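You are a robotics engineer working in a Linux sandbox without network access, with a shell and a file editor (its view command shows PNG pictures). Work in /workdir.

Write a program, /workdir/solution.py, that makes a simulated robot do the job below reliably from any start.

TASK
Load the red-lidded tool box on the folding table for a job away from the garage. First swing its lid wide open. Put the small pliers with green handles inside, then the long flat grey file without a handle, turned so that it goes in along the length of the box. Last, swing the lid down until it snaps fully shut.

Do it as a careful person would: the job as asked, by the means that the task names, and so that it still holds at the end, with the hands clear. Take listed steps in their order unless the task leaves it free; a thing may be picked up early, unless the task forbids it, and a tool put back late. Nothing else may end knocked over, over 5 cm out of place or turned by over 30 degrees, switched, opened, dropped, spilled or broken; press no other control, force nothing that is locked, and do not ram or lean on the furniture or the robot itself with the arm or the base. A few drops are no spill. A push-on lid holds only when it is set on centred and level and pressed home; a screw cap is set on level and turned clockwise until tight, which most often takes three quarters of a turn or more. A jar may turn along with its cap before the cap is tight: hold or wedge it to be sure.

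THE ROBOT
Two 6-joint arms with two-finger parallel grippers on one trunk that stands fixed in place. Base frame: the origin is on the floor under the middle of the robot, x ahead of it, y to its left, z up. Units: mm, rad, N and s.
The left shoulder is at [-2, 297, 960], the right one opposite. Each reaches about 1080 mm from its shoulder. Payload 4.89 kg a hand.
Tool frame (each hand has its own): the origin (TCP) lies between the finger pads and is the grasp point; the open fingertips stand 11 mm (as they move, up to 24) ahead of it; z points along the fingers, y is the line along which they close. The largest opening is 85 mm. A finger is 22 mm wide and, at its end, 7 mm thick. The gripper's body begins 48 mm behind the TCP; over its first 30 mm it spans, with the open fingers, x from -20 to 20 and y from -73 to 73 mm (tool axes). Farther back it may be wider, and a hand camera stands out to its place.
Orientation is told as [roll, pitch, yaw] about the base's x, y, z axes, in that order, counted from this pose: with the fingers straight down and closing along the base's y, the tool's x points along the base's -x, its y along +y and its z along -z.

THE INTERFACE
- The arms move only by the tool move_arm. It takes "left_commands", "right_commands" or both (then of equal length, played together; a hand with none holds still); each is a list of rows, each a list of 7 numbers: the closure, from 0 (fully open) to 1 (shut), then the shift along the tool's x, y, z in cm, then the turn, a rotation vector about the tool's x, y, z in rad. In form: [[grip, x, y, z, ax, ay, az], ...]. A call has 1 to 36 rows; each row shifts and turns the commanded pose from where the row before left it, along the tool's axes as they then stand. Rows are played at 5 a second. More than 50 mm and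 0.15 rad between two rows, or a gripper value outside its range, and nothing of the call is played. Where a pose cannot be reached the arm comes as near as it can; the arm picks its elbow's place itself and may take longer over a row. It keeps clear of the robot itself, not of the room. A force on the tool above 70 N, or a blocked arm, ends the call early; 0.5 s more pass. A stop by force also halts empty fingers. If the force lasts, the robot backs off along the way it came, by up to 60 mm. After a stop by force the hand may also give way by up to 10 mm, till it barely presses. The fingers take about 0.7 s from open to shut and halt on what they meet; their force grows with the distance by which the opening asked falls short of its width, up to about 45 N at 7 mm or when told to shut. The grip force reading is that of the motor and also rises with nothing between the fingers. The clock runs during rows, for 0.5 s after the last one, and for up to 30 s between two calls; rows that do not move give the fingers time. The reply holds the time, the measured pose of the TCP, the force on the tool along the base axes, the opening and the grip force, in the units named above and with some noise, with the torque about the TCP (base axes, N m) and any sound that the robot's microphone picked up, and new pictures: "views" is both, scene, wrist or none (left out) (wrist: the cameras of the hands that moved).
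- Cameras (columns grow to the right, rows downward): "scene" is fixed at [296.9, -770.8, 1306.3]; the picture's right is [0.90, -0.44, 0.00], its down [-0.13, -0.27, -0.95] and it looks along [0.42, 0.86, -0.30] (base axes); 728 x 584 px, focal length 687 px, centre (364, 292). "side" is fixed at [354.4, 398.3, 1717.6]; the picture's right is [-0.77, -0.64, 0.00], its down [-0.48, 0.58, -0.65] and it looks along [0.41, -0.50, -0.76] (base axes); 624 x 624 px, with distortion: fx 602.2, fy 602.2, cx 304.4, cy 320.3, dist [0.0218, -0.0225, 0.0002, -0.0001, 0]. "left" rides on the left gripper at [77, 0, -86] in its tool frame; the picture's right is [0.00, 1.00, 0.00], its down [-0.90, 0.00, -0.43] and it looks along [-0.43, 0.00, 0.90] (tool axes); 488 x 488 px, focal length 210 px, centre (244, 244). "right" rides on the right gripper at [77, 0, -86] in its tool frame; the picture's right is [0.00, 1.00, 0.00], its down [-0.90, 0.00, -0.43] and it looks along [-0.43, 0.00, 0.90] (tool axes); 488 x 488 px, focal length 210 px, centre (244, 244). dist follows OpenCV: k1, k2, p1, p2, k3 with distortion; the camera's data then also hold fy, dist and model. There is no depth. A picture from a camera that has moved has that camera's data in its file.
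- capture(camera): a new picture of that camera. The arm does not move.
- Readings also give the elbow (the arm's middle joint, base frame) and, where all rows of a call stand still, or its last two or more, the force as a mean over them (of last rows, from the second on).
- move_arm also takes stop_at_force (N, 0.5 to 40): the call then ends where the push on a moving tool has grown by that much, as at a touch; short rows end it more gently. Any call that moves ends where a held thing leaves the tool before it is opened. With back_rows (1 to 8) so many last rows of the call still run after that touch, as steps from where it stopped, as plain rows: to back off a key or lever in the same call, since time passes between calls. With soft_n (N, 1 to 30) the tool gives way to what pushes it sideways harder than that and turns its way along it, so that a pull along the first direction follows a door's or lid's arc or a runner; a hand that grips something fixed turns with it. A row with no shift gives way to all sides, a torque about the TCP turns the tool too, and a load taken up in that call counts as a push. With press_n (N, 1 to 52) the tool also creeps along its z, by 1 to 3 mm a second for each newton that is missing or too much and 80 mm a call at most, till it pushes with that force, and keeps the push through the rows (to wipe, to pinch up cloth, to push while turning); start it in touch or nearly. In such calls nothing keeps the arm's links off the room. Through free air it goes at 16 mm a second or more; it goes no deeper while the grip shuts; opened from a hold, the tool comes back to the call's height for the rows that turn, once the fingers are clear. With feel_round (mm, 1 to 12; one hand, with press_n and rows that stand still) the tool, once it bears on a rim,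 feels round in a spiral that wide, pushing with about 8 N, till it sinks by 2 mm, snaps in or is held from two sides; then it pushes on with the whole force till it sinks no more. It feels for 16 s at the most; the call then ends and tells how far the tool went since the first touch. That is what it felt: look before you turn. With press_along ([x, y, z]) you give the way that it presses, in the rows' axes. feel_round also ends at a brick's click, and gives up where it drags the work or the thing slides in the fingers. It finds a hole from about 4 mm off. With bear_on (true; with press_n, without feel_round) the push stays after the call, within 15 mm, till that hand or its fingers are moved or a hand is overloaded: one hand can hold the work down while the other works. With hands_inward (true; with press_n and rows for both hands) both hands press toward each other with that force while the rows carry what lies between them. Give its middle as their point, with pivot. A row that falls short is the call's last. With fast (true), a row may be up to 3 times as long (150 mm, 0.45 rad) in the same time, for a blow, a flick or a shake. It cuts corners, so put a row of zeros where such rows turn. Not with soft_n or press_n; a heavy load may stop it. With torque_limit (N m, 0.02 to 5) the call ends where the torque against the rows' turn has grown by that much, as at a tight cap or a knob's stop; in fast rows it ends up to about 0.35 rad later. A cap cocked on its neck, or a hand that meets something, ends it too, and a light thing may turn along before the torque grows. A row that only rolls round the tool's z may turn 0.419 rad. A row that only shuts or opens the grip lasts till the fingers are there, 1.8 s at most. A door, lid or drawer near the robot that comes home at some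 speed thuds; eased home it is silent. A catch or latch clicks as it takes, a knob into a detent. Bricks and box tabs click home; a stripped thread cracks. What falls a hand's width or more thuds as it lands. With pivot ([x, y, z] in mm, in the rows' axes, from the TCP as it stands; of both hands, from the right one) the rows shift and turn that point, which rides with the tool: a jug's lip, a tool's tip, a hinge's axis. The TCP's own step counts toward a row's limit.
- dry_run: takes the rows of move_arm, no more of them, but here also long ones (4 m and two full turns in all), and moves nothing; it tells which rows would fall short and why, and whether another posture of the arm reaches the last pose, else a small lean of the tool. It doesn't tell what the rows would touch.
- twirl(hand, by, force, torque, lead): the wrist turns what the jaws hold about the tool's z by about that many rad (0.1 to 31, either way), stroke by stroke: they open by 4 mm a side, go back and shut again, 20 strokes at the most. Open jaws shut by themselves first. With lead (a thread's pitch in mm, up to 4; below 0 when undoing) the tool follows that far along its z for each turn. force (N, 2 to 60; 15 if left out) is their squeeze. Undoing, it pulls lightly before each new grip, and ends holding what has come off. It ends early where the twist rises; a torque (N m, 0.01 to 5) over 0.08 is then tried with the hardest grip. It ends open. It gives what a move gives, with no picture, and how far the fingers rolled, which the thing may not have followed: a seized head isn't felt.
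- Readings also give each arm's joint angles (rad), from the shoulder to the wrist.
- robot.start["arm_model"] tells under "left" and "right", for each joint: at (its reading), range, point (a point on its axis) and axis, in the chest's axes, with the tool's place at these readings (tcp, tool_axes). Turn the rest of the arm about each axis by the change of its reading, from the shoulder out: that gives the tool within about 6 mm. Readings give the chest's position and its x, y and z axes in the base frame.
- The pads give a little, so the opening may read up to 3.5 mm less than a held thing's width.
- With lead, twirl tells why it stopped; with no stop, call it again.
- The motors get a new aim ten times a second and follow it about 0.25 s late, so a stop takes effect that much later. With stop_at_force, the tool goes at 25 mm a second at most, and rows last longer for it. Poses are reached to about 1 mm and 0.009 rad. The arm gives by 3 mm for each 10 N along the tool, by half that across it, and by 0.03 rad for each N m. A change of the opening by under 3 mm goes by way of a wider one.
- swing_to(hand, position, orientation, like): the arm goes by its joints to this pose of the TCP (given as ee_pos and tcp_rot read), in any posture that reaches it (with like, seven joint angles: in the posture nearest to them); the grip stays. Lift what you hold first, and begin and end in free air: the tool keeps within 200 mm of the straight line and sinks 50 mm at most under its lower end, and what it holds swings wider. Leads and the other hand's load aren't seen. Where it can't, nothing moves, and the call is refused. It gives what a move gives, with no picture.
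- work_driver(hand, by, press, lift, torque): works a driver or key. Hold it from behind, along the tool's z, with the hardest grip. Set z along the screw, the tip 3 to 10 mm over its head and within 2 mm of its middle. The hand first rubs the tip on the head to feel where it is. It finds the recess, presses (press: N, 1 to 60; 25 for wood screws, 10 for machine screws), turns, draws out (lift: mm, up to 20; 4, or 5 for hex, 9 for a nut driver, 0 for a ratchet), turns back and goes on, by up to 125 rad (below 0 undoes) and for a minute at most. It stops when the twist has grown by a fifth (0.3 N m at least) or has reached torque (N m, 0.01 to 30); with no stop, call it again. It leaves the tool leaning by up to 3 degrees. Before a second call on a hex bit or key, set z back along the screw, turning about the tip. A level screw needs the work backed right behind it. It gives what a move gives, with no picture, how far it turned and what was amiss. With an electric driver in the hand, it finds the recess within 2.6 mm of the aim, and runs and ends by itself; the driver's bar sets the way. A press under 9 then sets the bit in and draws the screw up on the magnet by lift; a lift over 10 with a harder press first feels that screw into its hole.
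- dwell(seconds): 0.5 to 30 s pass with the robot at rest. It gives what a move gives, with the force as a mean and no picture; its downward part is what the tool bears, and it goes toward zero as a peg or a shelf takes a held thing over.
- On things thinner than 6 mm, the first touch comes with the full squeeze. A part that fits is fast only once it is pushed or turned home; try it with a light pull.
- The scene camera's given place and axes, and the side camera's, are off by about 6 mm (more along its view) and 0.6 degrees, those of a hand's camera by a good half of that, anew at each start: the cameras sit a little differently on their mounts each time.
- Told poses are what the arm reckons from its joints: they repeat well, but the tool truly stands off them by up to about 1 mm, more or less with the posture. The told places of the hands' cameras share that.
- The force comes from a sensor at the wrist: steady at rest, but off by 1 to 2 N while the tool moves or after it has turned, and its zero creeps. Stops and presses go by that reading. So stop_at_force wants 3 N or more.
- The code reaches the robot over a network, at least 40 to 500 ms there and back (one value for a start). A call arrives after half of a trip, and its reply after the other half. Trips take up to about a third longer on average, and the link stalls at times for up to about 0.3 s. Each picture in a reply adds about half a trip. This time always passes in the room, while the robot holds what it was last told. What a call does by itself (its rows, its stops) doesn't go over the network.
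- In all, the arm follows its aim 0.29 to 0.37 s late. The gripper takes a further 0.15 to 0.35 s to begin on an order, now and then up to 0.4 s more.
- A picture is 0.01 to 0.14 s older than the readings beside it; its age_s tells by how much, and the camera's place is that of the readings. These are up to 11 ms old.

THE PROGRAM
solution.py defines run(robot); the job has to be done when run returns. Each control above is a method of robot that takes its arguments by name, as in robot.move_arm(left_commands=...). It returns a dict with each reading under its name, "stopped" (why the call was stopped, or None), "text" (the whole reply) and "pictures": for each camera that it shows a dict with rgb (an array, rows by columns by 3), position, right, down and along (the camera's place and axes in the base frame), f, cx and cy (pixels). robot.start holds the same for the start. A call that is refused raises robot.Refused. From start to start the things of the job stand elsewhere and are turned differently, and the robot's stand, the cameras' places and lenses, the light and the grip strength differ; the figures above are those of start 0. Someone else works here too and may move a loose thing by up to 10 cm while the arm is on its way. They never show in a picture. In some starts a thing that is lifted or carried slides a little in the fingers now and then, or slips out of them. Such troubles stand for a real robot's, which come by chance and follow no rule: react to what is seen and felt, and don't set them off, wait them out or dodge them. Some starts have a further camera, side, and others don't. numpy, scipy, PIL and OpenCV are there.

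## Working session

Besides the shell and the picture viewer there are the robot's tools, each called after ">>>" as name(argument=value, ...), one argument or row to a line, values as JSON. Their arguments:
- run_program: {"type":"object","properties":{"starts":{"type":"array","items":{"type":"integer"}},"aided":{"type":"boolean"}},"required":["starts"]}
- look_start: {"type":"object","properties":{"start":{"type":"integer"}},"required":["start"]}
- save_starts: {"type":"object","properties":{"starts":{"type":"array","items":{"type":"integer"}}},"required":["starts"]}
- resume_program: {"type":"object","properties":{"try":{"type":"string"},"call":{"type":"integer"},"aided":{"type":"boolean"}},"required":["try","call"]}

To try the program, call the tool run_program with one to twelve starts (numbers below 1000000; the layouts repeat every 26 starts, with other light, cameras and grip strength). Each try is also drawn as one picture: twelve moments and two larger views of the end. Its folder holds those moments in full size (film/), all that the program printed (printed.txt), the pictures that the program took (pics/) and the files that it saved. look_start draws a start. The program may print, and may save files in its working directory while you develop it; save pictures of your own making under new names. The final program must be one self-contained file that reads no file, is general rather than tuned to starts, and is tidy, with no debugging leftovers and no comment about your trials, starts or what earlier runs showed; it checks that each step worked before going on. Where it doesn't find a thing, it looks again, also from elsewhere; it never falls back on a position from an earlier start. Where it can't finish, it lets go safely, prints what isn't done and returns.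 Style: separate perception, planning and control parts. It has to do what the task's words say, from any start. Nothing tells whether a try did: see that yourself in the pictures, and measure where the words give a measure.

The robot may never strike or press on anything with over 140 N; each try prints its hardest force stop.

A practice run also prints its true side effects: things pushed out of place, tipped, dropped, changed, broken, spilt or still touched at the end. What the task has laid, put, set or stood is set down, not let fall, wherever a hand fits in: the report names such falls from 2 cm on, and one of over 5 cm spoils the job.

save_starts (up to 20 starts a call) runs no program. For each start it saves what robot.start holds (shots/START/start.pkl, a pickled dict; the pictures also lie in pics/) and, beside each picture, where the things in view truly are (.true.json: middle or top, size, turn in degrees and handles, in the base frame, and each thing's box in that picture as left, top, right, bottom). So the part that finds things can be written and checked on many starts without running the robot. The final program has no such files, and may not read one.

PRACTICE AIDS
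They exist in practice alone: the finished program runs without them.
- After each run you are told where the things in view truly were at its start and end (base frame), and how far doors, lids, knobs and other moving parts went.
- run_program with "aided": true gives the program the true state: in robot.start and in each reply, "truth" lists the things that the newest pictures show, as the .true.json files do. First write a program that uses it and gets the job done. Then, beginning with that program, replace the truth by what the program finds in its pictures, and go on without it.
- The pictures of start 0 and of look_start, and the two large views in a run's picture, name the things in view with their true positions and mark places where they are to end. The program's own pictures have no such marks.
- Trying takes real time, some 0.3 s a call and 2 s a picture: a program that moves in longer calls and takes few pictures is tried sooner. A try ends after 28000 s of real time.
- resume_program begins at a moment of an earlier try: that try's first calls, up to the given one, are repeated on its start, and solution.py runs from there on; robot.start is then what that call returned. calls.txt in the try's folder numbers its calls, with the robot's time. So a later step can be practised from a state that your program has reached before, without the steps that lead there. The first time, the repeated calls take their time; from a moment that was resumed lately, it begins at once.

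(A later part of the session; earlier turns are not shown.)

```bash
cd /workdir && cat src/2_perception.py
```

```text
# ======================================================================================
# Perception
# ======================================================================================

def sample(image, pixels):
    """Values of an image at pixels given as [..., (column, row)]; zero outside it."""
    flat = np.clip(pixels, -1e4, 1e4).astype(np.float32).reshape(-1, 2)
    padded = np.zeros((-(-len(flat) // 1024) * 1024, 2), np.float32)
    padded[:len(flat)] = flat
    values = cv2.remap(image, padded.reshape(-1, 1024, 2), None, cv2.INTER_LINEAR)
    return values.ravel()[:len(flat)].reshape(pixels.shape[:-1])


def blur(image, sigma):
    return cv2.GaussianBlur(image, (0, 0), sigma)


class Mount:
    """How a camera truly sits: its shift and turn from the told pose, in its own axes."""
    SPREAD = np.array([2.5, 2.5, 5.0, 0.004, 0.004, 0.004])

    def __init__(self):
        self.error = np.zeros(6)
        self.brightest = None
        self.calibrated = False

    def calibrate(self, view):
        """Fit the mount to the open finger pads, which stay dark while the background changes."""
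        self.brightest = view.grey if self.brightest is None else np.maximum(self.brightest, view.grey)
        half, tip = view.opening / 2.0, tip_reach(view.opening)
        edges = [((10, half + 1.5, tip - 2.5), (10, half + 5.0, tip - 2.5), (0, 0, 1), 6),
                 ((5, half, tip), (-5, half, tip), (0, -1, 0), 8),
                 ((-11, half, tip - 7), (-11, half, tip - 30), (0, -1, 0), 12)]
        points, normals = [], []
        for mirror, (start, end, outward, count) in itertools.product(((1, -1, 1), (1, 1, 1)), edges):
            line = view.tool.to_base(np.linspace(start, end, count) * mirror)
            run = view.project(line[-1]) - view.project(line[0])
            normal = np.array([run[1], -run[0]]) / np.linalg.norm(run)
            away = view.project(line[0] + view.tool.axes @ np.multiply(outward, mirror)) - view.project(line[0])
            points.append(line)
            normals.append(np.tile(normal * np.sign(normal @ away), (count, 1)))
        points, normals = np.concatenate(points), np.concatenate(normals)
        traces = [Trace(-self.brightest, lambda error: view.project(points, error), normals, 1.0)]
        error = np.zeros(6)
        for reach in (16, 8, 4, 2, 2):
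            error, agreement = pull_to_edges(error, np.zeros(6), self.SPREAD, traces, reach)
        if agreement > 0.7:
            self.error, self.calibrated = error, True


class View:
    """A picture with its camera. That of a hand also has the hand's pose and opening."""

    def __init__(self, picture, mount=None, tool=None, opening=None):
        self.picture, self.tool, self.opening = picture, tool, opening
        self.mount = mount or Mount()
        axes = np.stack([picture[key] for key in ("right", "down", "along")], 1)
        self.told = Pose(np.asarray(picture["position"], float), Rotation.from_matrix(axes).as_matrix())
        self.focal = np.array([picture["f"], picture.get("fy", picture["f"])], float)
        self.centre = np.array([picture["cx"], picture["cy"]], float) - 0.5
        self.shape = picture["rgb"].shape[:2]

    def pose(self, error=None):
        error = self.mount.error if error is None else error
        return Pose(self.told.to_base(error[:3]), self.told.axes @ turn(error[3:]))

    def depth(self, points):
        return self.pose().to_local(points)[..., 2]

    def project(self, points, error=None):
        local = self.pose(error).to_local(points)
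        flat = local[..., :2] / np.maximum(local[..., 2:], 1e-3)
        if self.picture.get("dist") is not None:
            k1, k2, _, _, k3 = self.picture["dist"]
            square = np.minimum((flat ** 2).sum(-1, keepdims=True), 1.0)
            flat = flat * (1.0 + square * (k1 + square * (k2 + square * k3)))
        return flat * self.focal + self.centre

    def rays(self, pixels):
        flat = (np.asarray(pixels, float) - self.centre) / self.focal
        return np.concatenate([flat, np.ones_like(flat[..., :1])], -1) @ self.pose().axes.T

    def on_level(self, pixels, z):
        """Where the rays through pixels meet a level plane; far away where they do not."""
        origin, rays = self.pose().position, self.rays(pixels)
        return origin + rays * (z - origin[2]) / np.minimum(rays[..., 2:], -1e-3)

    @cached_property
    def colours(self):
        """The red, green and blue planes, with the colour cast taken out."""
        rgb = self.picture["rgb"][..., :3].astype(np.float32)
        high, low = rgb.max(2), rgb.min(2)
        plain = rgb[(high > 50) & (high < 250) & (high - low < 0.35 * high)]
        if len(plain) > 500:
            cast = np.median(plain / plain.mean(1, keepdims=True), 0)
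            rgb = np.minimum(rgb / cast, 255.0 / cast.max())
        return cv2.split(rgb)

    @cached_property
    def grey(self):
        return self.picture["rgb"][..., :3].astype(np.float32).mean(2)

    @cached_property
    def shade(self):
        """Brightness on a scale where a contrast is the same in light and in shadow."""
        return np.log(self.grey + 12.0)

    @cached_property
    def warmth(self):
        red, _, blue = self.colours
        return np.log(red + 12.0) - np.log(blue + 12.0)

    @cached_property
    def redness(self):
        red, green, blue = self.colours
        return red - green - np.abs(green - blue)

    @cached_property
    def red_share(self):
        """Redness in per cent of the light that there is, so the same in light and in shadow."""
        return 100.0 * blur(self.redness, 0.6) / blur(self.colours[0] + 20.0, 0.6)

    @cached_property
    def is_red(self):
        return np.clip((blur(self.red_share, 0.8) - 10.0) / 12.0, 0.0, 1.0)

    @cached_property
    def is_teal(self):
        red, green, blue = (blur(plane, 0.7) for plane in self.colours)
        tealness = np.minimum(green, blue + 6.0) - red - np.maximum(blue - green, 0.0)
        return np.clip((tealness / (green + 20.0) - 0.05) / 0.10, 0.0, 1.0)

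    @cached_property
    def is_busy(self):
        """High at edges and on the speckled floor, low on the bare table."""
        smooth = blur(self.shade, 0.7)
        slope = np.hypot(cv2.Sobel(smooth, -1, 1, 0), cv2.Sobel(smooth, -1, 0, 1)) / 8.0
        return np.clip((slope - 0.02) / 0.05, 0.0, 1.0)

    @cached_property
    def uncovered(self):
        """One where the camera's own hand is not in the way."""
        rows, columns = np.indices(self.shape)
        free = (np.minimum(rows, columns) > 1) & (rows < self.shape[0] - 2) & (columns < self.shape[1] - 2)
        if self.tool is not None:
            half, tip = self.opening / 2.0, tip_reach(self.opening)
            margin = 3.0 if self.mount.calibrated else 9.0
            for side in (-1, 1):
                outer, inner, palm = self.project(self.tool.to_base(
                    [(10, side * (half + 8), tip - 2), (-11, side * half, tip), (16, 0, -48)]))
                skyline = outer[1] - margin + 0.42 * np.maximum(side * (columns - outer[0]), 0.0)
                free &= (rows < skyline) | (side * (columns - inner[0]) < -margin)
                free &= rows < palm[1] - margin
        return free.astype(np.float32)

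    def cover(self, points):
        """One where the convex hull of points lies in the picture."""
        mask = np.zeros(self.shape, np.float32)
        ahead = points[self.depth(points) > 5.0]
        if len(ahead) > 2:
            cv2.fillConvexPoly(mask, cv2.convexHull(np.round(self.project(ahead)).astype(np.int32)), 1.0)
        return mask

    def surface(self, box, inside):
        """One where the picture shows the box's floor (inside) or the level round the box."""
        def ring(grow, height):
            return box.frame.to_base(rounded_outline(*(box.HALF + grow), 12.0, height))

        if inside:
            shown = self.cover(ring(-box.TAPER - box.WALL, box.FLOOR))
            if not box.holds(self.pose().position):
                shown *= self.cover(ring(-box.WALL, box.RIM))
        else:
            shown = 1.0 - self.cover(np.concatenate([ring(2.0, box.RIM), ring(-box.TAPER, 0.0)]))
        return self.uncovered * shown * (1.0 - self.cover(box.lid_frame.to_base(box.lid_shell())))


# ---- fitting ---------------------------------------------------------------------------

@dataclass
class Trace:
    """Points on a model's outline in an image whose values fall along their normals."""
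    image: np.ndarray
    locate: object
    normals: np.ndarray
    noise: float


def steepest_fall(image, pixels, normals, reach):
    """How far along its normal from each pixel the image falls fastest, and by how much."""
    steps = np.arange(-reach - 1.0, reach + 1.01, 0.25)
    profile = sample(image, pixels[:, None] + steps[:, None] * normals[:, None])
    fall, steps = profile[:, :-8] - profile[:, 8:], steps[4:-4]
    strength = fall.max(1)
    weight = np.maximum(fall - 0.6 * strength[:, None], 0.0) * (np.abs(steps - steps[fall.argmax(1), None]) < 2.0)
    return (weight * steps).sum(1) / (weight.sum(1) + 1e-9), strength


def pull_to_edges(numbers, prior, spread, traces, reach):
    """Fit a model's numbers to the edges within reach. Also gives the share of points that agree."""
    targets = []
    for trace in traces:
        pixels = trace.locate(numbers)
        offset, strength = steepest_fall(trace.image, pixels, trace.normals, reach)
        targets.append(((pixels * trace.normals).sum(1) + offset, strength > 12.0))

    def misses(trial):
        return [((trace.locate(trial) * trace.normals).sum(1) - target)[found]
                for trace, (target, found) in zip(traces, targets)]

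    def residuals(trial):
        scale = reach / 4.0
        tempered = [np.sign(miss) * scale * np.sqrt(np.log1p((miss / scale) ** 2)) / trace.noise
                    for trace, miss in zip(traces, misses(trial))]
        return np.concatenate(tempered + [(trial - prior) / spread])

    numbers = least_squares(residuals, numbers, x_scale=spread, max_nfev=20).x
    agreeing = sum((np.abs(miss) < trace.noise).sum() for trace, miss in zip(traces, misses(numbers)))
    return numbers, agreeing / max(sum(len(trace.normals) for trace in traces), 1)


def climb(score, start, spread, rounds=8, count=150):
    """The numbers near start with the best score, by a cross-entropy search, and that score."""
    random = np.random.default_rng(0)
    best, spread = np.asarray(start, float), np.asarray(spread, float)
    for _ in range(rounds):
        trials = np.vstack([best, best + spread * random.standard_normal((count, len(best)))])
        elite = trials[np.argsort(-score(trials))[:count // 10]]
        best, spread = elite.mean(0), 0.3 * spread + 0.7 * elite.std(0)
    return best, float(score(best[None])[0])


def blobs(mask, least_area, most):
    """The pixels of the largest patches of a mask."""
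    _, labels, stats, _ = cv2.connectedComponentsWithStats(mask.astype(np.uint8))
    areas = stats[1:, cv2.CC_STAT_AREA]
    return [np.argwhere(labels == index + 1)[:, ::-1] for index in np.argsort(-areas)[:most]
            if areas[index] >= least_area]


# ---- the box ---------------------------------------------------------------------------

def lid_overlap(views, trials):
    """For each set of box numbers, how well the lid covers red and is ringed by other colours."""
    inner = grid(np.linspace(-88, 88, 5), np.linspace(-184, 184, 9), [0.0]) + Box.LID_MIDDLE
    ring = np.concatenate([rounded_outline(*(Box.LID_HALF[:2] + gap), 20.0, 0.0)[::3] for gap in (22, 48)])
    model = np.concatenate([inner, ring + Box.LID_MIDDLE])
    weights = np.r_[np.full(len(inner), 0.5 / len(inner)), np.full(len(ring), -0.5 / len(ring))]
    points = np.array([Box(*numbers).lid_frame.to_base(model) for numbers in trials])
    return sum(sample((2.0 * view.is_red - 1.0) * view.uncovered, view.project(points)) @ weights for view in views)


def silhouette(view, box, shell):
    """Points along the outline of a convex part of the lid, and their outward normals in the picture."""
    shell = shell[view.depth(box.lid_frame.to_base(shell)) > 20.0]
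    points, normals = [], []
    if len(shell) > 2:
        pixels = view.project(box.lid_frame.to_base(shell))
        hull = cv2.convexHull(pixels.astype(np.float32), returnPoints=False)[:, 0]
        for first, second in zip(hull, np.roll(hull, -1)):
            run = pixels[second] - pixels[first]
            count = int(min(np.linalg.norm(run) / 5.0 + 0.6, 100))
            points += [shell[first] + (shell[second] - shell[first]) * (k + 0.5) / count for k in range(count)]
            normals += [np.array([run[1], -run[0]]) / max(np.linalg.norm(run), 1e-9)] * count
    return np.reshape(points, (-1, 3)), np.reshape(normals, (-1, 2))


def plate_edges(view, box):
    """Points on the upright edges of the latch plates, and their normals away from the red."""
    inner, outer = Box.PLATE_EDGES
    points = grid([Box.LID_FRONT], (-outer, -inner, inner, outer), np.linspace(7.0, 19.0, 5))
    middles = points * (1, 0, 1) + np.sign(points) * (0, (inner + outer) / 2.0, 0)
    normals = view.project(box.lid_frame.to_base(middles)) - view.project(box.lid_frame.to_base(points))
    return points, normals / np.linalg.norm(normals, axis=1, keepdims=True)


def lid_trace(view, box, fine):
    """The edges of the red lid in a view, less its fittings, its glaring top and what the hand covers."""
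    shell = Box.lid_shell()
    from_below = view.pose().position[2] < box.table + box.RIM
    if from_below:  # The body hides all of a shut lid that lies under the line of sight to its seam.
        eye = box.lid_frame.to_local(view.pose().position)
        shell = shell[shell[:, 0] < Box.LID_FRONT + Box.LID_CORNER]
        hidden = shell[0, 2] + (shell[:, 0] - Box.LID_FRONT) * eye[2] / (eye[0] - Box.LID_FRONT)
        shell[:, 2] = np.maximum(shell[:, 2], hidden)
    points, normals = silhouette(view, box, shell)
    aside = np.abs(points[:, 1])
    fittings = (points[:, 0] < -200.0) & (points[:, 2] < 30.0) & ((aside < 42.0) | (np.abs(aside - 112.0) < 32.0))
    keep = ~fittings & ~(from_below & (points[:, 2] > 35.0))
    points, normals = points[keep], normals[keep]
    if from_below and PLATES:
        points, normals = map(np.concatenate, zip((points, normals), plate_edges(view, box)))
    if not len(points):
        return None
    keep = sample(view.uncovered, view.project(box.lid_frame.to_base(points))) > 0.99
    if not keep.any():
        return None
    return Trace(view.redness if fine else 1.5 * view.red_share,
                 lambda numbers: view.project(Box(*numbers).lid_frame.to_base(points[keep])),
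                 normals[keep], 2.0 if view.mount.calibrated else 8.0)

PLATES, FINE = True, 3
def fit_box(views, guess, spread):
    """The box whose lid best fits the red outline, and the share of the outline that agrees."""
    numbers, agreement = guess.numbers, 0.0
    for reach in (20, 12, 6, 3, 2):
        traces = [trace for trace in (lid_trace(view, Box(*numbers), reach <= FINE) for view in views) if trace]
        if sum(len(trace.normals) for trace in traces) < 30:
            return guess, 0.0
        numbers, agreement = pull_to_edges(numbers, guess.numbers, np.asarray(spread, float), traces, reach)
    return Box(*numbers), agreement


def find_box(views):
    """Search the views for the shut box, facing the robot and within its reach."""
    seeds = []
    for view in views:
        for patch in blobs(view.is_red * view.uncovered > 0.5, 400, 3):
            spots = view.pose().position + view.rays(patch.mean(0)) * np.arange(200.0, 2200.0, 25.0)[:, None]
            seeds += [(x, y, z - Box.HINGE[2] - Box.LID_MIDDLE[2], yaw, 0.0)
                      for x, y, z in spots if 350 < x < 1200 and abs(y) < 800 and 550 < z < 1200
                      for yaw in range(-60, 61, 20)]
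    if not seeds:
        return None
    seed = seeds[int(np.argmax(lid_overlap(views, seeds)))]
    numbers, overlap = climb(lambda trials: lid_overlap(views, trials), seed, (35, 35, 25, 10, 0))
    return fit_box(views, Box(*numbers), (25, 25, 25, 8, 0.01))[0] if overlap > 0.5 else None


def find_box_again(views, last):
    """Search the table round the box's last place, with the lid shut, open or in between."""
    def score(trials):
        return lid_overlap(views, trials)

    found = [climb(score, replace(last, lid=lid).numbers, (50, 50, 0, 10, 8)) for lid in (0.0, 50.0, Box.LID_STOP)]
    return Box(*max(found, key=lambda result: result[1])[0])


def measure_box(view, last):
    """The box and its lid's angle as a view shows them, on the same table as before; or None."""
    box, agreement = fit_box([view], last, (20, 20, 0.01, 5, 10))
    if agreement < 0.65:
        box, agreement = fit_box([view], find_box_again([view], last), (20, 20, 0.01, 5, 10))
    if box.lid > Box.LID_BALANCE:
        box, agreement = fit_box([view], replace(box, lid=Box.LID_STOP), (20, 20, 0.01, 5, 0.001))
        box = replace(box, lid=Box.LID_STOP)
    return box if agreement > 0.55 else None


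# ---- the tools -------------------------------------------------------------------------

def find_pliers(view, box, inside, near, radius):
    """The pliers within radius of a point, by their two green sleeves, and how sure that is."""
    level = box.table + (box.FLOOR if inside else 0.0)
    height = level + Pliers.THICKNESS / 2.0 + 1.0
    surface = view.surface(box, inside)
    on_sleeve = grid(between(29, 105, 6), (-3.5, 0.0, 3.5), [0])
    beside = np.concatenate([grid(between(29, 105, 6), (-8.5, 8.5), [0]), grid((15, 20, 114, 119), (-2, 2), [0])])
    along, across = np.concatenate([on_sleeve, beside]).T[:2]
    weights = np.r_[np.full(len(on_sleeve), 0.25 / len(on_sleeve)), np.full(len(beside), -0.25 / len(beside))]
    field = (2.0 * view.is_teal - 1.0) * surface

    def read(image, trials):
        plan = Pliers.on_handles(along, across, np.clip(trials[:, 3], -2.0, Pliers.MAX_SPREAD + 2.0))
        spots = (plan[..., 0] + 1j * plan[..., 1] - 66.0) * np.exp(1j * np.radians(trials[:, 2, None, None]))
        spots += trials[:, 0, None, None] + 1j * trials[:, 1, None, None]
        return sample(image, view.project(np.stack([spots.real, spots.imag, np.full(spots.shape, height)], -1)))

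    def score(trials):
        return (read(field, trials) @ weights).sum(1)

    found = []
    for patch in blobs(view.is_teal * surface > 0.5, 15, 6):
        spots = view.on_level(patch, height)[:, :2]
        middle = spots.mean(0)
        if np.linalg.norm(middle - near[:2]) > radius:
            continue
        axis = np.linalg.eigh(np.cov(spots.T))[1][:, 1]
        for way in (axis, -axis):
            yaw, normal = np.degrees(np.arctan2(way[1], way[0])), np.array([-way[1], way[0]])
            seeds = np.array([(*(middle - side * normal * (14.0 + 0.58 * spread) - slide * way),
                               yaw - side * (2.0 + spread / 2.0), spread)
                              for side in (-1, 0, 1) for spread in range(0, 29, 4) for slide in (-25, -12, 0, 12, 25)])
            found.append(climb(score, seeds[int(np.argmax(score(seeds)))], (3, 3, 4, 3), rounds=12))
    if not found:
        return None, 0.0
    numbers, match = max(found, key=lambda result: result[1])
    shown = float(read(surface, numbers[None]).mean())
    joint = numbers[:2] - 66.0 * about("z", numbers[2])[:2, 0]
    pliers = Pliers(*joint, level, wrap(numbers[2]), float(np.clip(numbers[3], 0.0, Pliers.MAX_SPREAD)))
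    return pliers, match / max(shown, 0.4)


def scan_for_blade(view, surface, level, centre, radius, step, yaws, signs):
    """The best match of a flat strip of the blade's size, darker (+1) or lighter (-1) than its ground."""
    count = int((radius + 0.6 * File.BLADE) / step)
    offsets = step * np.arange(-count, count + 1)
    xs, ys = np.meshgrid(centre[0] + offsets, centre[1] + offsets)
    pixels = view.project(np.stack([xs, ys, np.full(xs.shape, level + File.THICKNESS)], -1))
    # Seen against the table the blade is warmer in colour, even where it mirrors as much light.
    sheet = np.dstack([sample(image, pixels) for image in (view.shade, view.shade - 3.0 * view.warmth, surface)])
    too_far = np.hypot(*np.meshgrid(offsets, offsets)) > radius
    inner, outer = round((File.WIDTH / 2.0 - 2.2) / step), round((File.WIDTH / 2.0 + 1.8) / step)

    def lengthwise(image, length):
        """The mean along the rows over that length."""
        return cv2.blur(image, (2 * round(length / 2.0 / step) + 1, 1), borderType=cv2.BORDER_CONSTANT)

    best = (-1.0, None)
    for yaw in yaws:
        warp = cv2.getRotationMatrix2D((count, count), float(yaw), 1.0)
        shade, tone, shown = cv2.split(lengthwise(cv2.warpAffine(sheet, warp, xs.shape), 10.0))
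        shown = ((np.roll(shown, outer, 0) > 0.99) & (np.roll(shown, -outer, 0) > 0.99)).astype(np.float32)
        steps = [np.roll(tone, side * outer, 0) - np.roll(tone, side * inner, 0) for side in (-1, 1)]
        contrast = np.maximum(np.max([np.minimum(sign * steps[0], sign * steps[1]) for sign in signs], 0), 0.0)
        unevenness = cv2.morphologyEx(shade, cv2.MORPH_GRADIENT, np.ones((2 * round(6.0 / step) + 1, 1)))
        evidence = shown * contrast / (contrast + 0.04) * np.clip((0.3 - unevenness) / 0.15, 0.0, 1.0)
        on_blade = lengthwise(evidence, File.BLADE)
        past_ends = 1.3 * lengthwise(evidence, 1.3 * File.BLADE) - on_blade
        match = (on_blade - past_ends) / np.maximum(lengthwise(shown, File.BLADE), 0.7)
        match[too_far] = -1.0
        _, top, _, spot = cv2.minMaxLoc(match)
        if top > best[0]:
            shift = about("z", yaw)[:2, :2] @ ((np.array(spot) - count) * step)
            best = (top, File(*(centre[:2] + shift), level, float(yaw)))
    return best[::-1]


def slide_to_ends(view, surface, file):
    """The file moved along itself to where the two square ends of its blade show best."""
    length = int(File.BLADE)
    lines = grid(np.arange(-length, length + 1), (-17.0, -9.0, 9.0, 17.0), [File.THICKNESS]).reshape(-1, 4, 3)
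    pixels, window = view.project(file.frame.to_base(lines)), np.ones((5, 1))
    change = cv2.morphologyEx(sample(view.shade, pixels), cv2.MORPH_GRADIENT, window)
    change *= cv2.erode(sample(surface, pixels), window) > 0.99
    # An end crosses both lines on the blade; the edge of a shadow also crosses those beside it.
    ends = np.maximum(change[:, 1:3].min(1) - change[:, ::3].mean(1), 0.0)
    ends = cv2.dilate(ends / (ends + 0.1), window)[:, 0]
    slides = np.arange(length + 1) - length // 2
    score = np.convolve(ends[:-length] + ends[length:], np.full(9, 1 / 9), "same") - 0.002 * np.abs(slides)
    return file.shifted(slides[np.argmax(score)] * file.frame.axes[:, 0])


def find_file(view, box, inside, near, radius):
    """The file within radius of a point, by the long edges of its blade, and how sure that is."""
    level = box.table + (box.FLOOR if inside else 0.0)
    surface, signs = view.surface(box, inside), (1, -1) if inside else (1,)
    rough, _ = scan_for_blade(view, surface, level, near, radius, 2.0, np.arange(0.0, 180.0, 1.5), signs)
    yaws = rough.yaw + np.arange(-1.5, 1.51, 0.3)
    file, sureness = scan_for_blade(view, surface, level, rough.frame.position, 14.0, 0.5, yaws, signs)
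    return slide_to_ends(view, surface, file), sureness


SURE, LIKELY = 0.6, 0.45
FINDERS = {Pliers: find_pliers, File: find_file}


def find_tool(kind, view, box, inside, near, radius, least):
    """The tool of that kind in the box or on the table, if the view shows it surely enough."""
    tool, sureness = FINDERS[kind](view, box, inside, near, radius)
    return tool if sureness > least else None


class Clutter:
    """What a view tells of the table: 0 where it is bare, 1 on other things and off its edge."""
    UNSEEN = 0.25

    def __init__(self, view, box, tool):
        self.view, self.level = view, tool.level
        surface = view.surface(box, box.holds(tool.middle))
        self.image = view.is_busy * surface + self.UNSEEN * (1.0 - surface)
        self.own = cKDTree(tool.body[:, :2])

    def at(self, points):
        """The mean over points, those on the tool itself counting as bare."""
        pixels = self.view.project(np.c_[points[:, :2], np.full(len(points), self.level + 2.0)])
        values = sample(self.image - self.UNSEEN, pixels) + self.UNSEEN
        return float(np.mean(values * (self.own.query(points[:, :2])[0] > 5.0)))
```

```bash
cd /workdir && cat src/3_planning.py src/4_control.py
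```

```text
# ======================================================================================
# Planning
# ======================================================================================

CARRY_HEIGHT = Box.RIM + 36.0
LEAST_CLEARANCE = 4.0
GOOD_CLEARANCE = 12.0
MOST_HEADING = 135.0
STAND_OFF = 80.0
SEARCH_SPOTS = ((-140.0, 220.0), (-180.0, 0.0), (-140.0, -220.0), (-60.0, 380.0), (0.0, 0.0))


def rotation_vector(matrix):
    return Rotation.from_matrix(matrix).as_rotvec()


def path(start, poses, step, turn_step):
    """Poses in small steps along straight lines. The heading never swings through the back."""
    steps = [start]
    for goal in poses:
        last = steps[-1]
        lean = about("z", -last.heading) @ last.axes
        tilt = rotation_vector(lean.T @ about("z", -goal.heading) @ goal.axes)
        shift, swing = goal.position - last.position, goal.heading - last.heading
        count = max(np.linalg.norm(shift) / step, (np.linalg.norm(tilt) + abs(np.radians(swing))) / turn_step, 1.0)
        steps += [Pose(last.position + share * shift, about("z", last.heading + share * swing) @ lean @ turn(share * tilt))
                  for share in np.linspace(0.0, 1.0, int(np.ceil(count)) + 1)[1:]]
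    return steps


def viewpoint(box, spot, pitch=0.0):
    """A pose to look from, at a spot in the box's frame."""
    return Pose(box.frame.to_base(spot), tool_axes(box.yaw, pitch))


def viewpoint_over(box, point):
    """A pose that looks down on a point from in front of the open lid; in the box, on its whole floor."""
    x, y, _ = box.frame.to_local(point)
    return viewpoint(box, (-15.0, y, 200.0) if box.holds(point) else (min(x - 20.0, -60.0), y, 265.0))


def tab_grip(box, angle):
    """The pose that pinches the lid's tab by its ends: level at first, then tipping with the lid."""
    axes = tool_axes(box.yaw, 90.0 - max(angle - 60.0, 0.0))
    tab = replace(box, lid=angle).lid_frame.to_base(Box.TAB)
    return Pose(tab - axes @ (7.8, 0.0, tip_reach(Box.TAB_WIDTH) - 2.8), axes)


def stand_off(grip):
    """A pose behind a grip on the tab. It dips a little, as the arm cannot draw a level hand far in."""
    return Pose(grip.position, grip.axes @ about("y", 10.0)).backed(STAND_OFF)


def lid_angles(start, goal):
    """The angles through which the lid is swung, in finer steps near its catch."""
    angles = np.r_[0.0, 0.5, 1.0, 2.0, 4.0, np.arange(6.0, Box.LID_STOP, 4.0)]
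    passed = angles[(angles - start) * (angles - goal) < 0.0]
    return [*(passed if goal > start else passed[::-1]), goal]


def standing_pose(point, opening, heading, pitch=0.0, roll=0.0):
    """The pose of a hand that stands on its fingertips, to either side of a point."""
    axes = tool_axes(heading, pitch, roll)
    rise = (opening / 2.0 + 7.0) * abs(np.sin(np.radians(roll)))
    return Pose(point + rise * UP - axes @ (11.0 * np.sign(pitch), 0.0, tip_reach(opening)), axes)


def hover_over(box, pose):
    """A pose drawn up till the fingertips are above the rim: straight in the box, else along the fingers."""
    rise = max(box.table + CARRY_HEIGHT + tip_reach(0.0) - pose.position[2], 0.0)
    return pose.shifted(rise * UP) if box.holds(pose.position) else pose.backed(rise / -pose.axes[2, 2])


def approach_clearance(box, pose, opening):
    """How near the hand comes to the box on its way down to a standing pose."""
    if abs(pose.heading) > MOST_HEADING:
        return -np.inf
    rises = np.linspace(0.0, 0.85, 6)[:, None, None] * (hover_over(box, pose).position - pose.position)
    return box.clearance(pose.to_base(hand_shell(opening)) + rises, box.holds(pose.position))


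def footprints(pose, tool):
    """Points that the fingertips sweep as they come down round a tool and close."""
    aside = between(tool.WIDTH / 2.0 + 3.0, tool.OPENING / 2.0 + 8.0, 2.0)
    return pose.to_base(grid(between(-12.0, 12.0, 3.0), np.r_[-aside, aside], [tip_reach(tool.OPENING)]))


def crowding(clearance):
    return max(GOOD_CLEARANCE - clearance, 0.0) / 4.0


@dataclass(frozen=True)
class Grasp:
    hold: Hold
    pose: Pose
    cost: float

    def is_like(self, other):
        return (np.linalg.norm(self.pose.position - other.pose.position) < 8.0
                and abs(self.pose.heading - other.pose.heading) < 20.0)

    def offset_to(self, tool):
        """The sideways shift and the turn from this grasp's hold to the nearest hold of a tool."""
        hold = min(tool.holds(), key=lambda other: np.linalg.norm(other.point - self.hold.point))
        across = about("z", hold.direction)[:, 1]
        return across * (across @ (hold.point - self.hold.point)), wrap(2.0 * (hold.direction - self.hold.direction)) / 2.0


def plan_grasps(tool, box, clutter, failed=(), clearance=LEAST_CLEARANCE):
    """The ways to grasp a tool that keep the hand off the box, the best first."""
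    grasps = []
    for hold, flip, (pitch, roll) in itertools.product(tool.holds(), (0.0, 180.0), tool.LEANS):
        pose = standing_pose(hold.point, tool.OPENING, hold.direction + flip, pitch, roll)
        room = approach_clearance(box, pose, tool.OPENING)
        if room >= clearance:
            grasp = Grasp(hold, pose, hold.cost + abs(pitch) / 12.0 + abs(roll) / 4.0 + abs(pose.heading) / 300.0
                          + crowding(room) + 8.0 * clutter.at(footprints(pose, tool)))
            grasps.append(replace(grasp, cost=grasp.cost + 1.5 * sum(map(grasp.is_like, failed))))
    return sorted(grasps, key=lambda grasp: grasp.cost)


def freeing_shift(tool, box, clutter):
    """The best level shift that lets the hand fit round a tool that is too near a wall; or None."""
    options = []
    for slant in (0.0, -40.0, 40.0):
        for distance in np.arange(10.0, 91.0, 5.0):
            moved = tool.shifted(distance * about("z", slant) @ box.off_wall(tool.middle))
            if plan_grasps(moved, box, clutter, clearance=GOOD_CLEARANCE - 2.0):
                options.append((distance / 30.0 + 8.0 * clutter.at(moved.body), moved.middle - tool.middle))
                break
    return min(options, key=lambda option: option[0])[1] if options else None


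def plan_press(tool, box, shift):
    """The best pose to press on a tool with both fingertips and drag it by a shift; or None."""
    options = []
    for hold, side, pitch, aside in itertools.product(tool.holds(), (-90.0, 90.0), (-32.0, -24.0, 10.0, 20.0, 30.0),
                                                      (0.0, tool.WIDTH / 2.0 - 5.0)):
        point = hold.point + tool.THICKNESS * UP + aside * box.off_wall(tool.middle)
        pose = standing_pose(point, tool.STRADDLE, hold.direction + side, pitch)
        room = min(approach_clearance(box, end, tool.STRADDLE) for end in (pose, pose.shifted(shift)))
        if room > 0.0:
            options.append((hold.cost + abs(pitch) / 20.0 + aside / 5.0 + crowding(room), pose))
    return min(options, key=lambda option: option[0])[1] if options else None


@dataclass(frozen=True)
class Placement:
    """A tool laid in the box, and the pose of the hand that holds it there."""
    tool: Tool
    pose: Pose
    cost: float


def plan_placements(tool, grasp, box, contents):
    """The ways to lay a grasped tool along the box's floor, clear of its contents, the best first."""
    taken = cKDTree(np.concatenate([other.body[:, :2] for other in contents])) if contents else None
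    placements = []
    for yaw, y in itertools.product((box.yaw - 90.0, box.yaw + 90.0), np.arange(-120.0, 121.0, 15.0)):
        spin = about("z", yaw - tool.yaw)
        options = []
        for x in np.arange(-36.0, 37.0, 4.0):
            spot = box.frame.to_base([x, y, box.FLOOR])
            pose = Pose(spot + spin @ (grasp.pose.position - grasp.hold.point), spin @ grasp.pose.axes)
            origin = spot + spin @ (tool.frame.position - grasp.hold.point)
            laid = replace(tool, x=origin[0], y=origin[1], level=origin[2], yaw=yaw)
            if abs(pose.heading) > MOST_HEADING or box.clearance(laid.body, True) < GOOD_CLEARANCE:
                continue
            room = box.clearance(pose.to_base(hand_shell(tool.OPENING)), True)
            if room < LEAST_CLEARANCE:
                continue
            if taken is None:  # The first tool goes to one side and leaves the other free.
                gap = abs(box.frame.to_local(laid.middle)[0]) / 3.0
            else:
                gap = taken.query(np.concatenate([laid.body, footprints(pose, tool)])[:, :2])[0].min()
            travel = np.linalg.norm(spot - grasp.hold.point) / 150.0 + abs(pose.heading - grasp.pose.heading) / 60.0
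            options.append(Placement(laid, pose, travel + crowding(room) + crowding(gap)))
        placements += sorted(options, key=lambda option: option.cost)[:1]
    return sorted(placements, key=lambda placement: placement.cost)


def plan_carry(tool, grasp, placement, box):
    """The poses from a grasp up past the box's wall and across to above a placement."""
    top, over_box = hover_over(box, grasp.pose), hover_over(box, placement.pose)
    rise = top.position - grasp.pose.position
    if not box.holds(tool.middle):
        room = min(box.clearance(tool.body + share * rise, False) for share in np.linspace(0.3, 0.8, 6))
        top = top.shifted(np.clip(1.5 * (GOOD_CLEARANCE + 3.0 - room), 0.0, 40.0) * box.off_wall(tool.middle))
    halfway = Pose((top.position + over_box.position) / 2.0, over_box.axes)
    return [grasp.pose.shifted(rise / 8.0), top, halfway, over_box]


# ======================================================================================
# Control
# ======================================================================================

class Setback(Exception):
    """A step did not come off."""


class Hand:
    """An arm with its gripper and camera. Both hands share one record of the newest readings."""
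    MOST_ROWS = 36
    TURN_STEP = 0.13
    FREE_STEP, LOADED_STEP, TOUCH_STEP = 40.0, 25.0, 3.0
    GUARD_FORCE = 7.0

    def __init__(self, robot, readings, side):
        self.robot, self.readings, self.side = robot, readings, side
        self.mount = Mount()
        self.closure = 0.0
        self.heard_click = False
        self.shoulder = np.array(readings["arm_model"][side]["point"][0][:2])
        self.rest = Pose(np.array([380.0, 380.0 * np.sign(self.shoulder[1]), 1250.0]), tool_axes())

    @property
    def pose(self):
        axes = Rotation.from_euler("xyz", self.readings[f"{self.side}_tcp_rot"]).as_matrix() @ tool_axes()
        return Pose(np.array(self.readings[f"{self.side}_ee_pos"], float), axes)

    @property
    def opening(self):
        return self.readings[f"{self.side}_opening"]

    def is_at(self, pose, within):
        return (np.linalg.norm(self.pose.position - pose.position) < within
                and np.linalg.norm(rotation_vector(self.pose.axes.T @ pose.axes)) < within / 150.0)

    def grips(self, width):
        return self.closure > 1.0 - width / FULL_OPENING and abs(self.opening - width) < 3.0

    def rows(self, poses, step, turn_step=TURN_STEP):
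        steps = path(self.pose, poses, step, turn_step)
        return [[self.closure, *(last.to_local(goal.position) / 10.0).tolist(),
                 *rotation_vector(last.axes.T @ goal.axes).tolist()] for last, goal in zip(steps, steps[1:])]

    def still_rows(self, count):
        return [[self.closure] + [0.0] * 6] * count

    def play(self, rows, **options):
        """Play rows, and tell whether the hand met something on the way."""
        for first in range(0, len(rows), self.MOST_ROWS):
            commands = {f"{self.side}_commands": rows[first:first + self.MOST_ROWS]}
            reply = self.robot.move_arm(**commands, views="none", **options)
            self.readings.update(reply)
            self.heard_click |= "click" in reply["text"]
            if reply["stopped"] and "held thing left" in reply["stopped"]:
                raise Setback(f"what the {self.side} hand held has left its fingers")
            if reply["stopped"]:
                return True
        return False

    def can_reach(self, *poses):
        reply = self.robot.dry_run(**{f"{self.side}_commands": self.rows(poses, 150.0, 0.8)})
        return "would fall short" not in reply["text"]

    def move(self, *poses, opening=None, step=FREE_STEP, **options):
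        """Go through poses where nothing should be in the way."""
        if opening is not None:
            self.closure = 1.0 - opening / FULL_OPENING
        for way in (poses, poses[-1:]):
            if self.play(self.rows(way, step) + self.still_rows(1), **options):
                raise Setback(f"the {self.side} hand met something on its way")
            if self.is_at(poses[-1], 6.0):
                return
        raise Setback(f"the {self.side} hand did not get where it should")

    def follow(self, poses):
        """Go through poses with a hinged thing in the fingers, in one go, so that no strain adds up."""
        if self.play(self.rows(poses, 20.0) + self.still_rows(1)):
            raise Setback(f"the {self.side} hand met something on its way")

    def creep(self, pose):
        """Go to a pose close by other things, slowly and ready to stop."""
        self.move(pose, step=10.0, stop_at_force=self.GUARD_FORCE)

    def touch(self, pose, force):
        """Go toward a pose, and tell whether the hand met something with that force."""
        return self.play(self.rows([pose], self.TOUCH_STEP), stop_at_force=force)

    def drag(self, shift, force):
        """Slide by a level shift, pressing down all the way."""
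        down = (self.pose.axes.T @ -UP).tolist()
        self.play(self.rows([self.pose.shifted(shift)], 4.0) + self.still_rows(1), press_n=force, press_along=down)

    def set_opening(self, opening):
        self.closure = 1.0 - opening / FULL_OPENING
        self.play(self.still_rows(4))

    def view(self, picture):
        view = View(picture, self.mount, self.pose, self.opening)
        if self.opening > FULL_OPENING - 1.0:
            self.mount.calibrate(view)
        return view

    def look(self):
        return self.view(self.robot.capture(camera=self.side)["pictures"][self.side])

    def look_from(self, pose):
        self.move(pose, opening=FULL_OPENING)
        return self.look()

    def park(self):
        if not self.is_at(self.rest, 20.0):
            self.move(self.rest)
```

```bash
cd /workdir && cat src/5_job.py; cat spy.py
```

```text
# ======================================================================================
# The job
# ======================================================================================

class Job:
    """The steps of the job. Each one checks its result, and may be run again after a setback."""
    LOOKOUTS = (Pose(np.array([450.0, -150.0, 1280.0]), tool_axes(0.0, 20.0)),
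                Pose(np.array([450.0, -350.0, 1280.0]), tool_axes(-35.0, 25.0)),
                Pose(np.array([480.0, 0.0, 1280.0]), tool_axes(35.0, 25.0)))

    def __init__(self, robot):
        readings = dict(robot.start)
        self.hands = {side: Hand(robot, readings, side) for side in ("left", "right")}
        self.lid_hand = self.hands["right"]
        self.first_views = [self.hands[name].view(picture) if name in self.hands else View(picture)
                            for name, picture in robot.start["pictures"].items()]
        self.box = None
        self.failed_grasps = []
        # By the kind of tool:
        self.begun, self.lifted, self.laid = set(), set(), set()
        self.last_seen, self.contents, self.falls_short = {}, {}, {}

    def use(self, hand):
        """That hand, with the other one out of its way."""
        for other in self.hands.values():
            if other is not hand:
                other.park()
        return hand

    # ---- the box -----------------------------------------------------------------------

    @property
    def lid_is_open(self):
        return self.box is not None and self.box.lid == Box.LID_STOP

    @property
    def before_tab(self):
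        return stand_off(tab_grip(self.box, self.box.lid))

    def locate_box(self):
        views, self.first_views = self.first_views, []
        box = find_box(views)
        for lookout in self.LOOKOUTS:
            if box is None:
                views.append(self.use(self.hands["right"]).look_from(lookout))
                box = find_box(views)
        if box is not None:
            self.lid_hand = hand = self.use(self.hands["left" if box.y > 0.0 else "right"])
            above = hand.look_from(viewpoint(box, (-170.0, 0.0, 400.0)))
            box = find_box(views + [above])
        if box is not None:
            aslant = hand.look_from(viewpoint(box, (-200.0, 0.0, 250.0), 45.0))
            box, agreement = fit_box([above, aslant], box, (15, 15, 15, 5, 0.01))
        if box is not None and agreement > 0.55:
            close = hand.look_from(stand_off(tab_grip(box, 0.0)))
            box, agreement = fit_box([close], box, (4, 4, 4, 1, 0.001))
        if box is None or agreement < 0.7:
            raise Setback("the box is not to be seen clearly")
        self.box = replace(box, lid=0.0)
        for kind in FINDERS:
            tool = find_tool(kind, above, box, False, box.frame.position, 450.0, SURE)
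            if tool is not None:
                self.last_seen[kind] = tool.middle

    def check_box(self, pose, tolerance):
        """Look at the box from a pose, and follow it if it has moved by more than the tolerance."""
        seen = measure_box(self.use(self.lid_hand).look_from(pose), self.box)
        if seen is None:
            raise Setback("the box is not to be seen clearly")
        has_moved = seen.distance_from(self.box) > tolerance
        self.box = seen if has_moved else replace(self.box, lid=seen.lid)
        return has_moved

    def check_from_afar(self):
        return self.check_box(viewpoint(self.box, (-130.0, 0.0, 400.0), 45.0), 15.0)

    def check_from_tab(self):
        self.check_box(self.before_tab, 0.0)

    def swing_lid(self, goal):
        """Pinch the lid's tab, swing it to an angle, let go and stand off."""
        hand = self.lid_hand
        self.check_from_tab()
        try:
            hand.creep(tab_grip(self.box, self.box.lid))
            hand.set_opening(Box.TAB_WIDTH - 15.0)
            if not hand.grips(Box.TAB_WIDTH):
                raise Setback("the fingers do not hold the lid's tab")
            hand.heard_click = False
            hand.follow([tab_grip(self.box, angle) for angle in lid_angles(self.box.lid, goal)])
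            if goal <= 0.0 and not hand.heard_click:
                hand.touch(tab_grip(self.box, -3.0), 15.0)
        finally:
            hand.set_opening(FULL_OPENING)
            hand.move(stand_off(hand.pose))

    def open_lid(self):
        if not self.lid_hand.is_at(self.before_tab, 10.0):
            self.check_from_afar()
        if not self.lid_is_open:
            self.swing_lid(Box.LID_STOP - 3.0)
            self.box = replace(self.box, lid=Box.LID_STOP)
            self.check_from_tab()
        if not self.lid_is_open:
            raise Setback(f"the lid stands at {self.box.lid:.0f} degrees")

    def shut_lid(self):
        hand = self.lid_hand
        self.check_from_afar()
        hand.heard_click = False
        if self.box.lid > 5.0:
            self.swing_lid(0.0)
            self.box = replace(self.box, lid=0.0)
        if not hand.heard_click:
            self.press_lid()
        self.check_from_tab()
        if self.box.lid > (1.5 if hand.heard_click else 0.6):
            raise Setback("the lid has not snapped shut")

    def press_lid(self):
        """Press on the front of a lid that rests on its catch."""
        hand, aslant = self.lid_hand, viewpoint(self.box, (-200.0, 0.0, 250.0), 45.0)
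        top = self.box.lid_frame.to_base(Box.LID_MIDDLE + (-75.0, 0.0, Box.LID_HALF[2]))
        pose = standing_pose(top, 0.0, self.box.yaw)
        hand.move(aslant, pose.backed(50.0), opening=0.0)
        hand.touch(pose.backed(-20.0), 20.0)
        hand.move(pose.backed(50.0), aslant)

    # ---- the tools ---------------------------------------------------------------------

    def stow(self, kind):
        """Lay a tool in the box and see it there. One that has slipped in is picked up and laid anew."""
        if kind in self.begun:
            if self.check_from_afar():
                self.check_from_tab()
            if not self.lid_is_open:
                self.open_lid()
        self.begun.add(kind)
        for _ in range(5):
            hand, view, tool = self.search(kind)
            if kind in self.laid and kind in self.contents:
                return
            clutter = Clutter(view, self.box, tool)
            grasps = plan_grasps(tool, self.box, clutter, self.failed_grasps)
            if grasps:
                self.transfer(hand, tool, *self.choose_way(hand, tool, grasps))
            else:
                self.drag_clear(hand, tool, clutter)
        raise Setback(f"still no {kind.NAME} laid in the box")

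    def hand_for(self, kind, point):
        """The hand that needs to stretch least to bring a tool from a point into the box."""
        leeway = Box.HALF[1] - 20.0 - kind(0.0, 0.0, 0.0, 0.0).half_length
        goal = self.box.frame.to_base([0.0, np.clip(self.box.frame.to_local(point)[1], -leeway, leeway), 0.0])

        def stretch(hand):
            return max(np.linalg.norm(end[:2] - hand.shoulder) for end in (point, goal))

        return min(self.hands.values(), key=lambda hand: (hand is self.falls_short.get(kind), stretch(hand)))

    def search(self, kind):
        """Look down from one place after another, till a tool is seen from right above it."""
        spots = [self.box.frame.to_base([*spot, 0.0]) for spot in SEARCH_SPOTS]
        if kind in self.last_seen:
            spots.insert(0, self.last_seen[kind])
        for _ in range(2 * len(SEARCH_SPOTS)):
            if not spots:
                break
            spot = spots.pop(0)
            hand, pose = self.use(self.hand_for(kind, spot)), viewpoint_over(self.box, spot)
            if not hand.can_reach(pose):
                continue
            view = hand.look_from(pose)
            tool = self.make_out(kind, view, spot)
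            if tool is None:
                continue
            self.note(tool)
            if np.linalg.norm(viewpoint_over(self.box, tool.middle).position - pose.position) < 70.0:
                return hand, view, tool
            spots.insert(0, tool.middle)
        raise Setback(f"no {kind.NAME} to be seen")

    def make_out(self, kind, view, spot):
        """A tool as a view shows it: in the box, if it has been lifted, or else on the table round a spot."""
        tool = None
        if kind in self.lifted:
            least = LIKELY if kind in self.laid else SURE
            tool = find_tool(kind, view, self.box, True, self.box.frame.position, 180.0, least)
        return tool or find_tool(kind, view, self.box, False, spot, 300.0, SURE)

    def note(self, tool):
        """Keep in mind where a tool lies."""
        self.last_seen[type(tool)] = tool.middle
        self.contents.pop(type(tool), None)
        if self.box.holds(tool.middle):
            self.contents[type(tool)] = tool

    def choose_way(self, hand, tool, grasps):
        """The best grasp and placement that the hand can reach."""
        others = [other for kind, other in self.contents.items() if kind is not type(tool)]
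        for grasp in grasps[:6]:
            approach = [hover_over(self.box, grasp.pose), grasp.pose]
            if hand.can_reach(*approach):
                for placement in plan_placements(tool, grasp, self.box, others)[:4]:
                    if hand.can_reach(*approach, *plan_carry(tool, grasp, placement, self.box), placement.pose):
                        return grasp, placement
        self.falls_short[type(tool)] = hand
        raise Setback(f"the {hand.side} hand cannot bring the {tool.NAME} to the box")

    def drag_clear(self, hand, tool, clutter):
        """Draw a tool away from the box's wall with the fingertips, till the hand fits round it."""
        shift = freeing_shift(tool, self.box, clutter)
        press = None if shift is None else plan_press(tool, self.box, shift)
        if press is None:
            raise Setback(f"no way to get at the {tool.NAME}")
        hand.move(hover_over(self.box, press), opening=tool.STRADDLE)
        try:
            hand.creep(press.backed(15.0))
            if hand.touch(press.backed(-3.0), 5.0) and hand.pose.position[2] > press.position[2] - 3.0:
                hand.drag(shift, 8.0)
                self.note(tool.shifted(shift))
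        finally:
            hand.move(hover_over(self.box, hand.pose), step=hand.LOADED_STEP)

    def transfer(self, hand, tool, grasp, placement):
        """Pick a tool up and lay it down in the box."""
        kind = type(tool)
        hand.move(hover_over(self.box, grasp.pose), opening=tool.OPENING)
        try:
            self.take(hand, tool, grasp)
            self.lifted.add(kind)
            self.laid.discard(kind)
            self.contents.pop(kind, None)
            self.carry(hand, tool, grasp, placement)
            self.laid.add(kind)
            self.note(placement.tool)
        finally:
            hand.set_opening(tool.WIDTH + 9.0)
            hand.move(hover_over(self.box, hand.pose), step=hand.LOADED_STEP)

    def take(self, hand, tool, grasp):
        """Come down round a tool, look once more, go on till the fingertips touch, and close on it."""
        self.failed_grasps.append(grasp)
        hand.creep(grasp.pose.backed(24.0))
        seen = find_tool(type(tool), hand.look(), self.box, self.box.holds(tool.middle), tool.middle, 110.0, LIKELY)
        if seen is None:
            raise Setback(f"no {tool.NAME} to be seen under the hand")
        self.note(seen)
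        shift, twist = grasp.offset_to(seen)
        if np.linalg.norm(seen.middle - tool.middle) > 14.0 or np.linalg.norm(shift) > 7.0 or abs(twist) > 8.0:
            raise Setback(f"the hand is no longer over the {tool.NAME}")
        pose = grasp.pose.shifted(shift)
        hand.move(pose.backed(16.0))
        if not hand.touch(pose.backed(-6.0), 5.0):
            raise Setback("the fingertips did not meet the ground")
        hand.move(hand.pose.shifted(1.5 * UP))
        hand.set_opening(0.0)
        if not hand.grips(tool.WIDTH):
            raise Setback(f"the fingers closed to {hand.opening:.0f} mm, so not on the {tool.NAME}")
        self.failed_grasps.pop()

    def carry(self, hand, tool, grasp, placement):
        """Carry a held tool to its place. Where that fails, and it is still held, put it back."""
        lifted, top, *across = plan_carry(tool, grasp, placement, self.box)
        try:
            hand.move(lifted, step=8.0)
            hand.move(top, *across, step=hand.LOADED_STEP)
            self.set_down(hand, tool, placement.pose)
        except Setback:
            if hand.grips(tool.WIDTH):
                hand.move(hover_over(self.box, hand.pose), top, step=hand.LOADED_STEP)
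                self.set_down(hand, tool, grasp.pose)
            raise
        finally:
            self.last_seen[type(tool)] = hand.pose.position

    def set_down(self, hand, tool, pose):
        """Lower a held tool till it bears. One that hangs askew is pressed flat."""
        if not hand.grips(tool.WIDTH):
            raise Setback(f"the hand no longer holds the {tool.NAME}")
        hand.play(hand.rows([pose.shifted(20.0 * UP)], 10.0), stop_at_force=hand.GUARD_FORCE)
        for force in (4.0, 9.0):
            hand.touch(pose.shifted(-6.0 * UP), force)
            height = hand.pose.position[2] - pose.position[2]
            if height < 4.0:
                return
        if height > 18.0:
            raise Setback(f"something is in the way of the {tool.NAME}")


def attempt(robot, name, step, tries):
    """Run a step till it comes off, and tell whether it did."""
    for _ in range(tries):
        try:
            step()
            return True
        except (Setback, robot.Refused) as trouble:
            print(f"Trying to {name}: {trouble}.")
    return False


def run(robot):
    job = Job(robot)
    # Each step has a name, what it needs to begin, what it does and how often it is tried.
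    steps = [("find the box", lambda: True, job.locate_box, 3),
             ("open the lid", lambda: job.box is not None, job.open_lid, 4),
             ("lay the pliers in the box", lambda: job.lid_is_open, lambda: job.stow(Pliers), 7),
             ("lay the file in the box", lambda: Pliers in job.contents, lambda: job.stow(File), 7),
             ("shut the lid", lambda: File in job.contents, job.shut_lid, 4)]
    not_done = [name for name, is_ready, step, tries in steps if not (is_ready() and attempt(robot, name, step, tries))]
    for hand in job.hands.values():
        attempt(robot, f"park the {hand.side} hand", hand.park, 2)
    print("Not done: " + ", ".join(not_done) + "." if not_done else "The box is loaded and shut.")


DROP = ()
_run = run
def run(robot):
    import pickle, traceback, sys
    calls = []
    out = open('log.txt', 'w')
    class Spy:
        start = robot.start
        Refused = robot.Refused
        def __getattr__(self, name):
            def call(**kw):
                who = '/'.join(f.name for f in traceback.extract_stack()[:-1] if f.name not in ('run', 'attempt', '<lambda>', '<module>', 'play', 'call', '_run_module_as_main', '_run_code', 'move', 'look'))[-70:]
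                try:
                    r = getattr(robot, name)(**kw)
                except robot.Refused as e:
                    calls.append((name, kw, 'REFUSED ' + str(e))); print(len(calls), who, 'REFUSED', e, file=out); raise
                calls.append((name, kw, dict(r)))
                side = next((k[:-9] for k in kw if k.endswith('_commands')), None)
                if name == 'move_arm':
                    print(len(calls), who, f"t={r['clock']} {side[0]} n={len(kw[side+'_commands'])} p={r[side+'_ee_pos']} F={r[side+'_force']} o={r[side+'_opening']}", (r['stopped'] or '')[:90], [l for l in r['text'].split('\n') if 'heard' in l] or '', file=out)
                else:
                    print(len(calls), who, name, r['text'][:200].replace('\n', ' | ') if name == 'dry_run' else '', file=out)
                return r
            return call
    global find_tool, measure_box
    np.set_printoptions(suppress=True, precision=1)
    def truth(name):
        t = calls[-1][2].get('truth')
        t = t['things'] if isinstance(t, dict) else t
        return next((x for x in t or [] if x['name'] == name), None)
    def find_tool(kind, view, box, inside, near, radius, least):
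        tool, q = FINDERS[kind](view, box, inside, near, radius)
        t = truth('small pliers' if kind is Pliers else 'flat file')
        err = ''
        if t and tool:
            d = (tool.frame.position - t['centre']) @ about('z', t['yaw']) - ((-40, -4.5, 0) if kind is Pliers else (-25, 0, 0))
            err = f"err {d[:2]} {wrap(2 * (tool.yaw - t['yaw'])) / 2:.1f}"
        print(f"   SEE {kind.NAME} in={inside} q={q:.2f}/{least}", tool and (tool.middle[:2], round(tool.yaw)), err, file=out)
        return tool if q > least else None
    _measure = measure_box
    def measure_box(view, last):
        b = _measure(view, last)
        t, l = truth('tool box'), truth('tool box lid')
        err = ''
        if b and t and l:
            T = Box((t['centre'][0] + l['pivot'][0] - 105.5) / 2, (t['centre'][1] + l['pivot'][1]) / 2, 740, t['yaw'] + 90, l['now'])
            tab = lambda x: x.lid_frame.to_base(Box.TAB)
            err = f"err {b.numbers - T.numbers} tab {tab(b) - tab(T)} | old {(last.numbers - T.numbers)[:4]} tab {tab(replace(last, lid=T.lid)) - tab(T)}"
        print('   BOX', b and b.numbers, err, file=out)
        return b
    if DROP:
        rng = np.random.default_rng(int(abs(robot.start['left_ee_pos'][0] * 1000)))
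        _carry, dropped = Job.carry, set()
        def carry(self, hand, tool, grasp, placement):
            if type(tool) in dropped or tool.NAME not in DROP:
                return _carry(self, hand, tool, grasp, placement)
            dropped.add(type(tool))
            lifted, top, *across = plan_carry(tool, grasp, placement, self.box)
            off = np.array([rng.uniform(-75, -35) - self.box.frame.to_local(placement.tool.middle)[0], rng.uniform(-15, 15), 0])
            end = Pose(across[-1].position + off, about('z', rng.uniform(-8, 8)) @ across[-1].axes)
            try:
                hand.move(lifted, step=8.0)
                hand.move(top, across[0], end, step=hand.LOADED_STEP)
                hand.set_opening(tool.WIDTH + 9)
            finally:
                self.last_seen[type(tool)] = hand.pose.position
            raise Setback('TEST DROP')
        Job.carry = carry
    try:
        _run(Spy())
    finally:
        out.close()
        pickle.dump((dict(robot.start), calls), open('calls.pkl', 'wb'))
```

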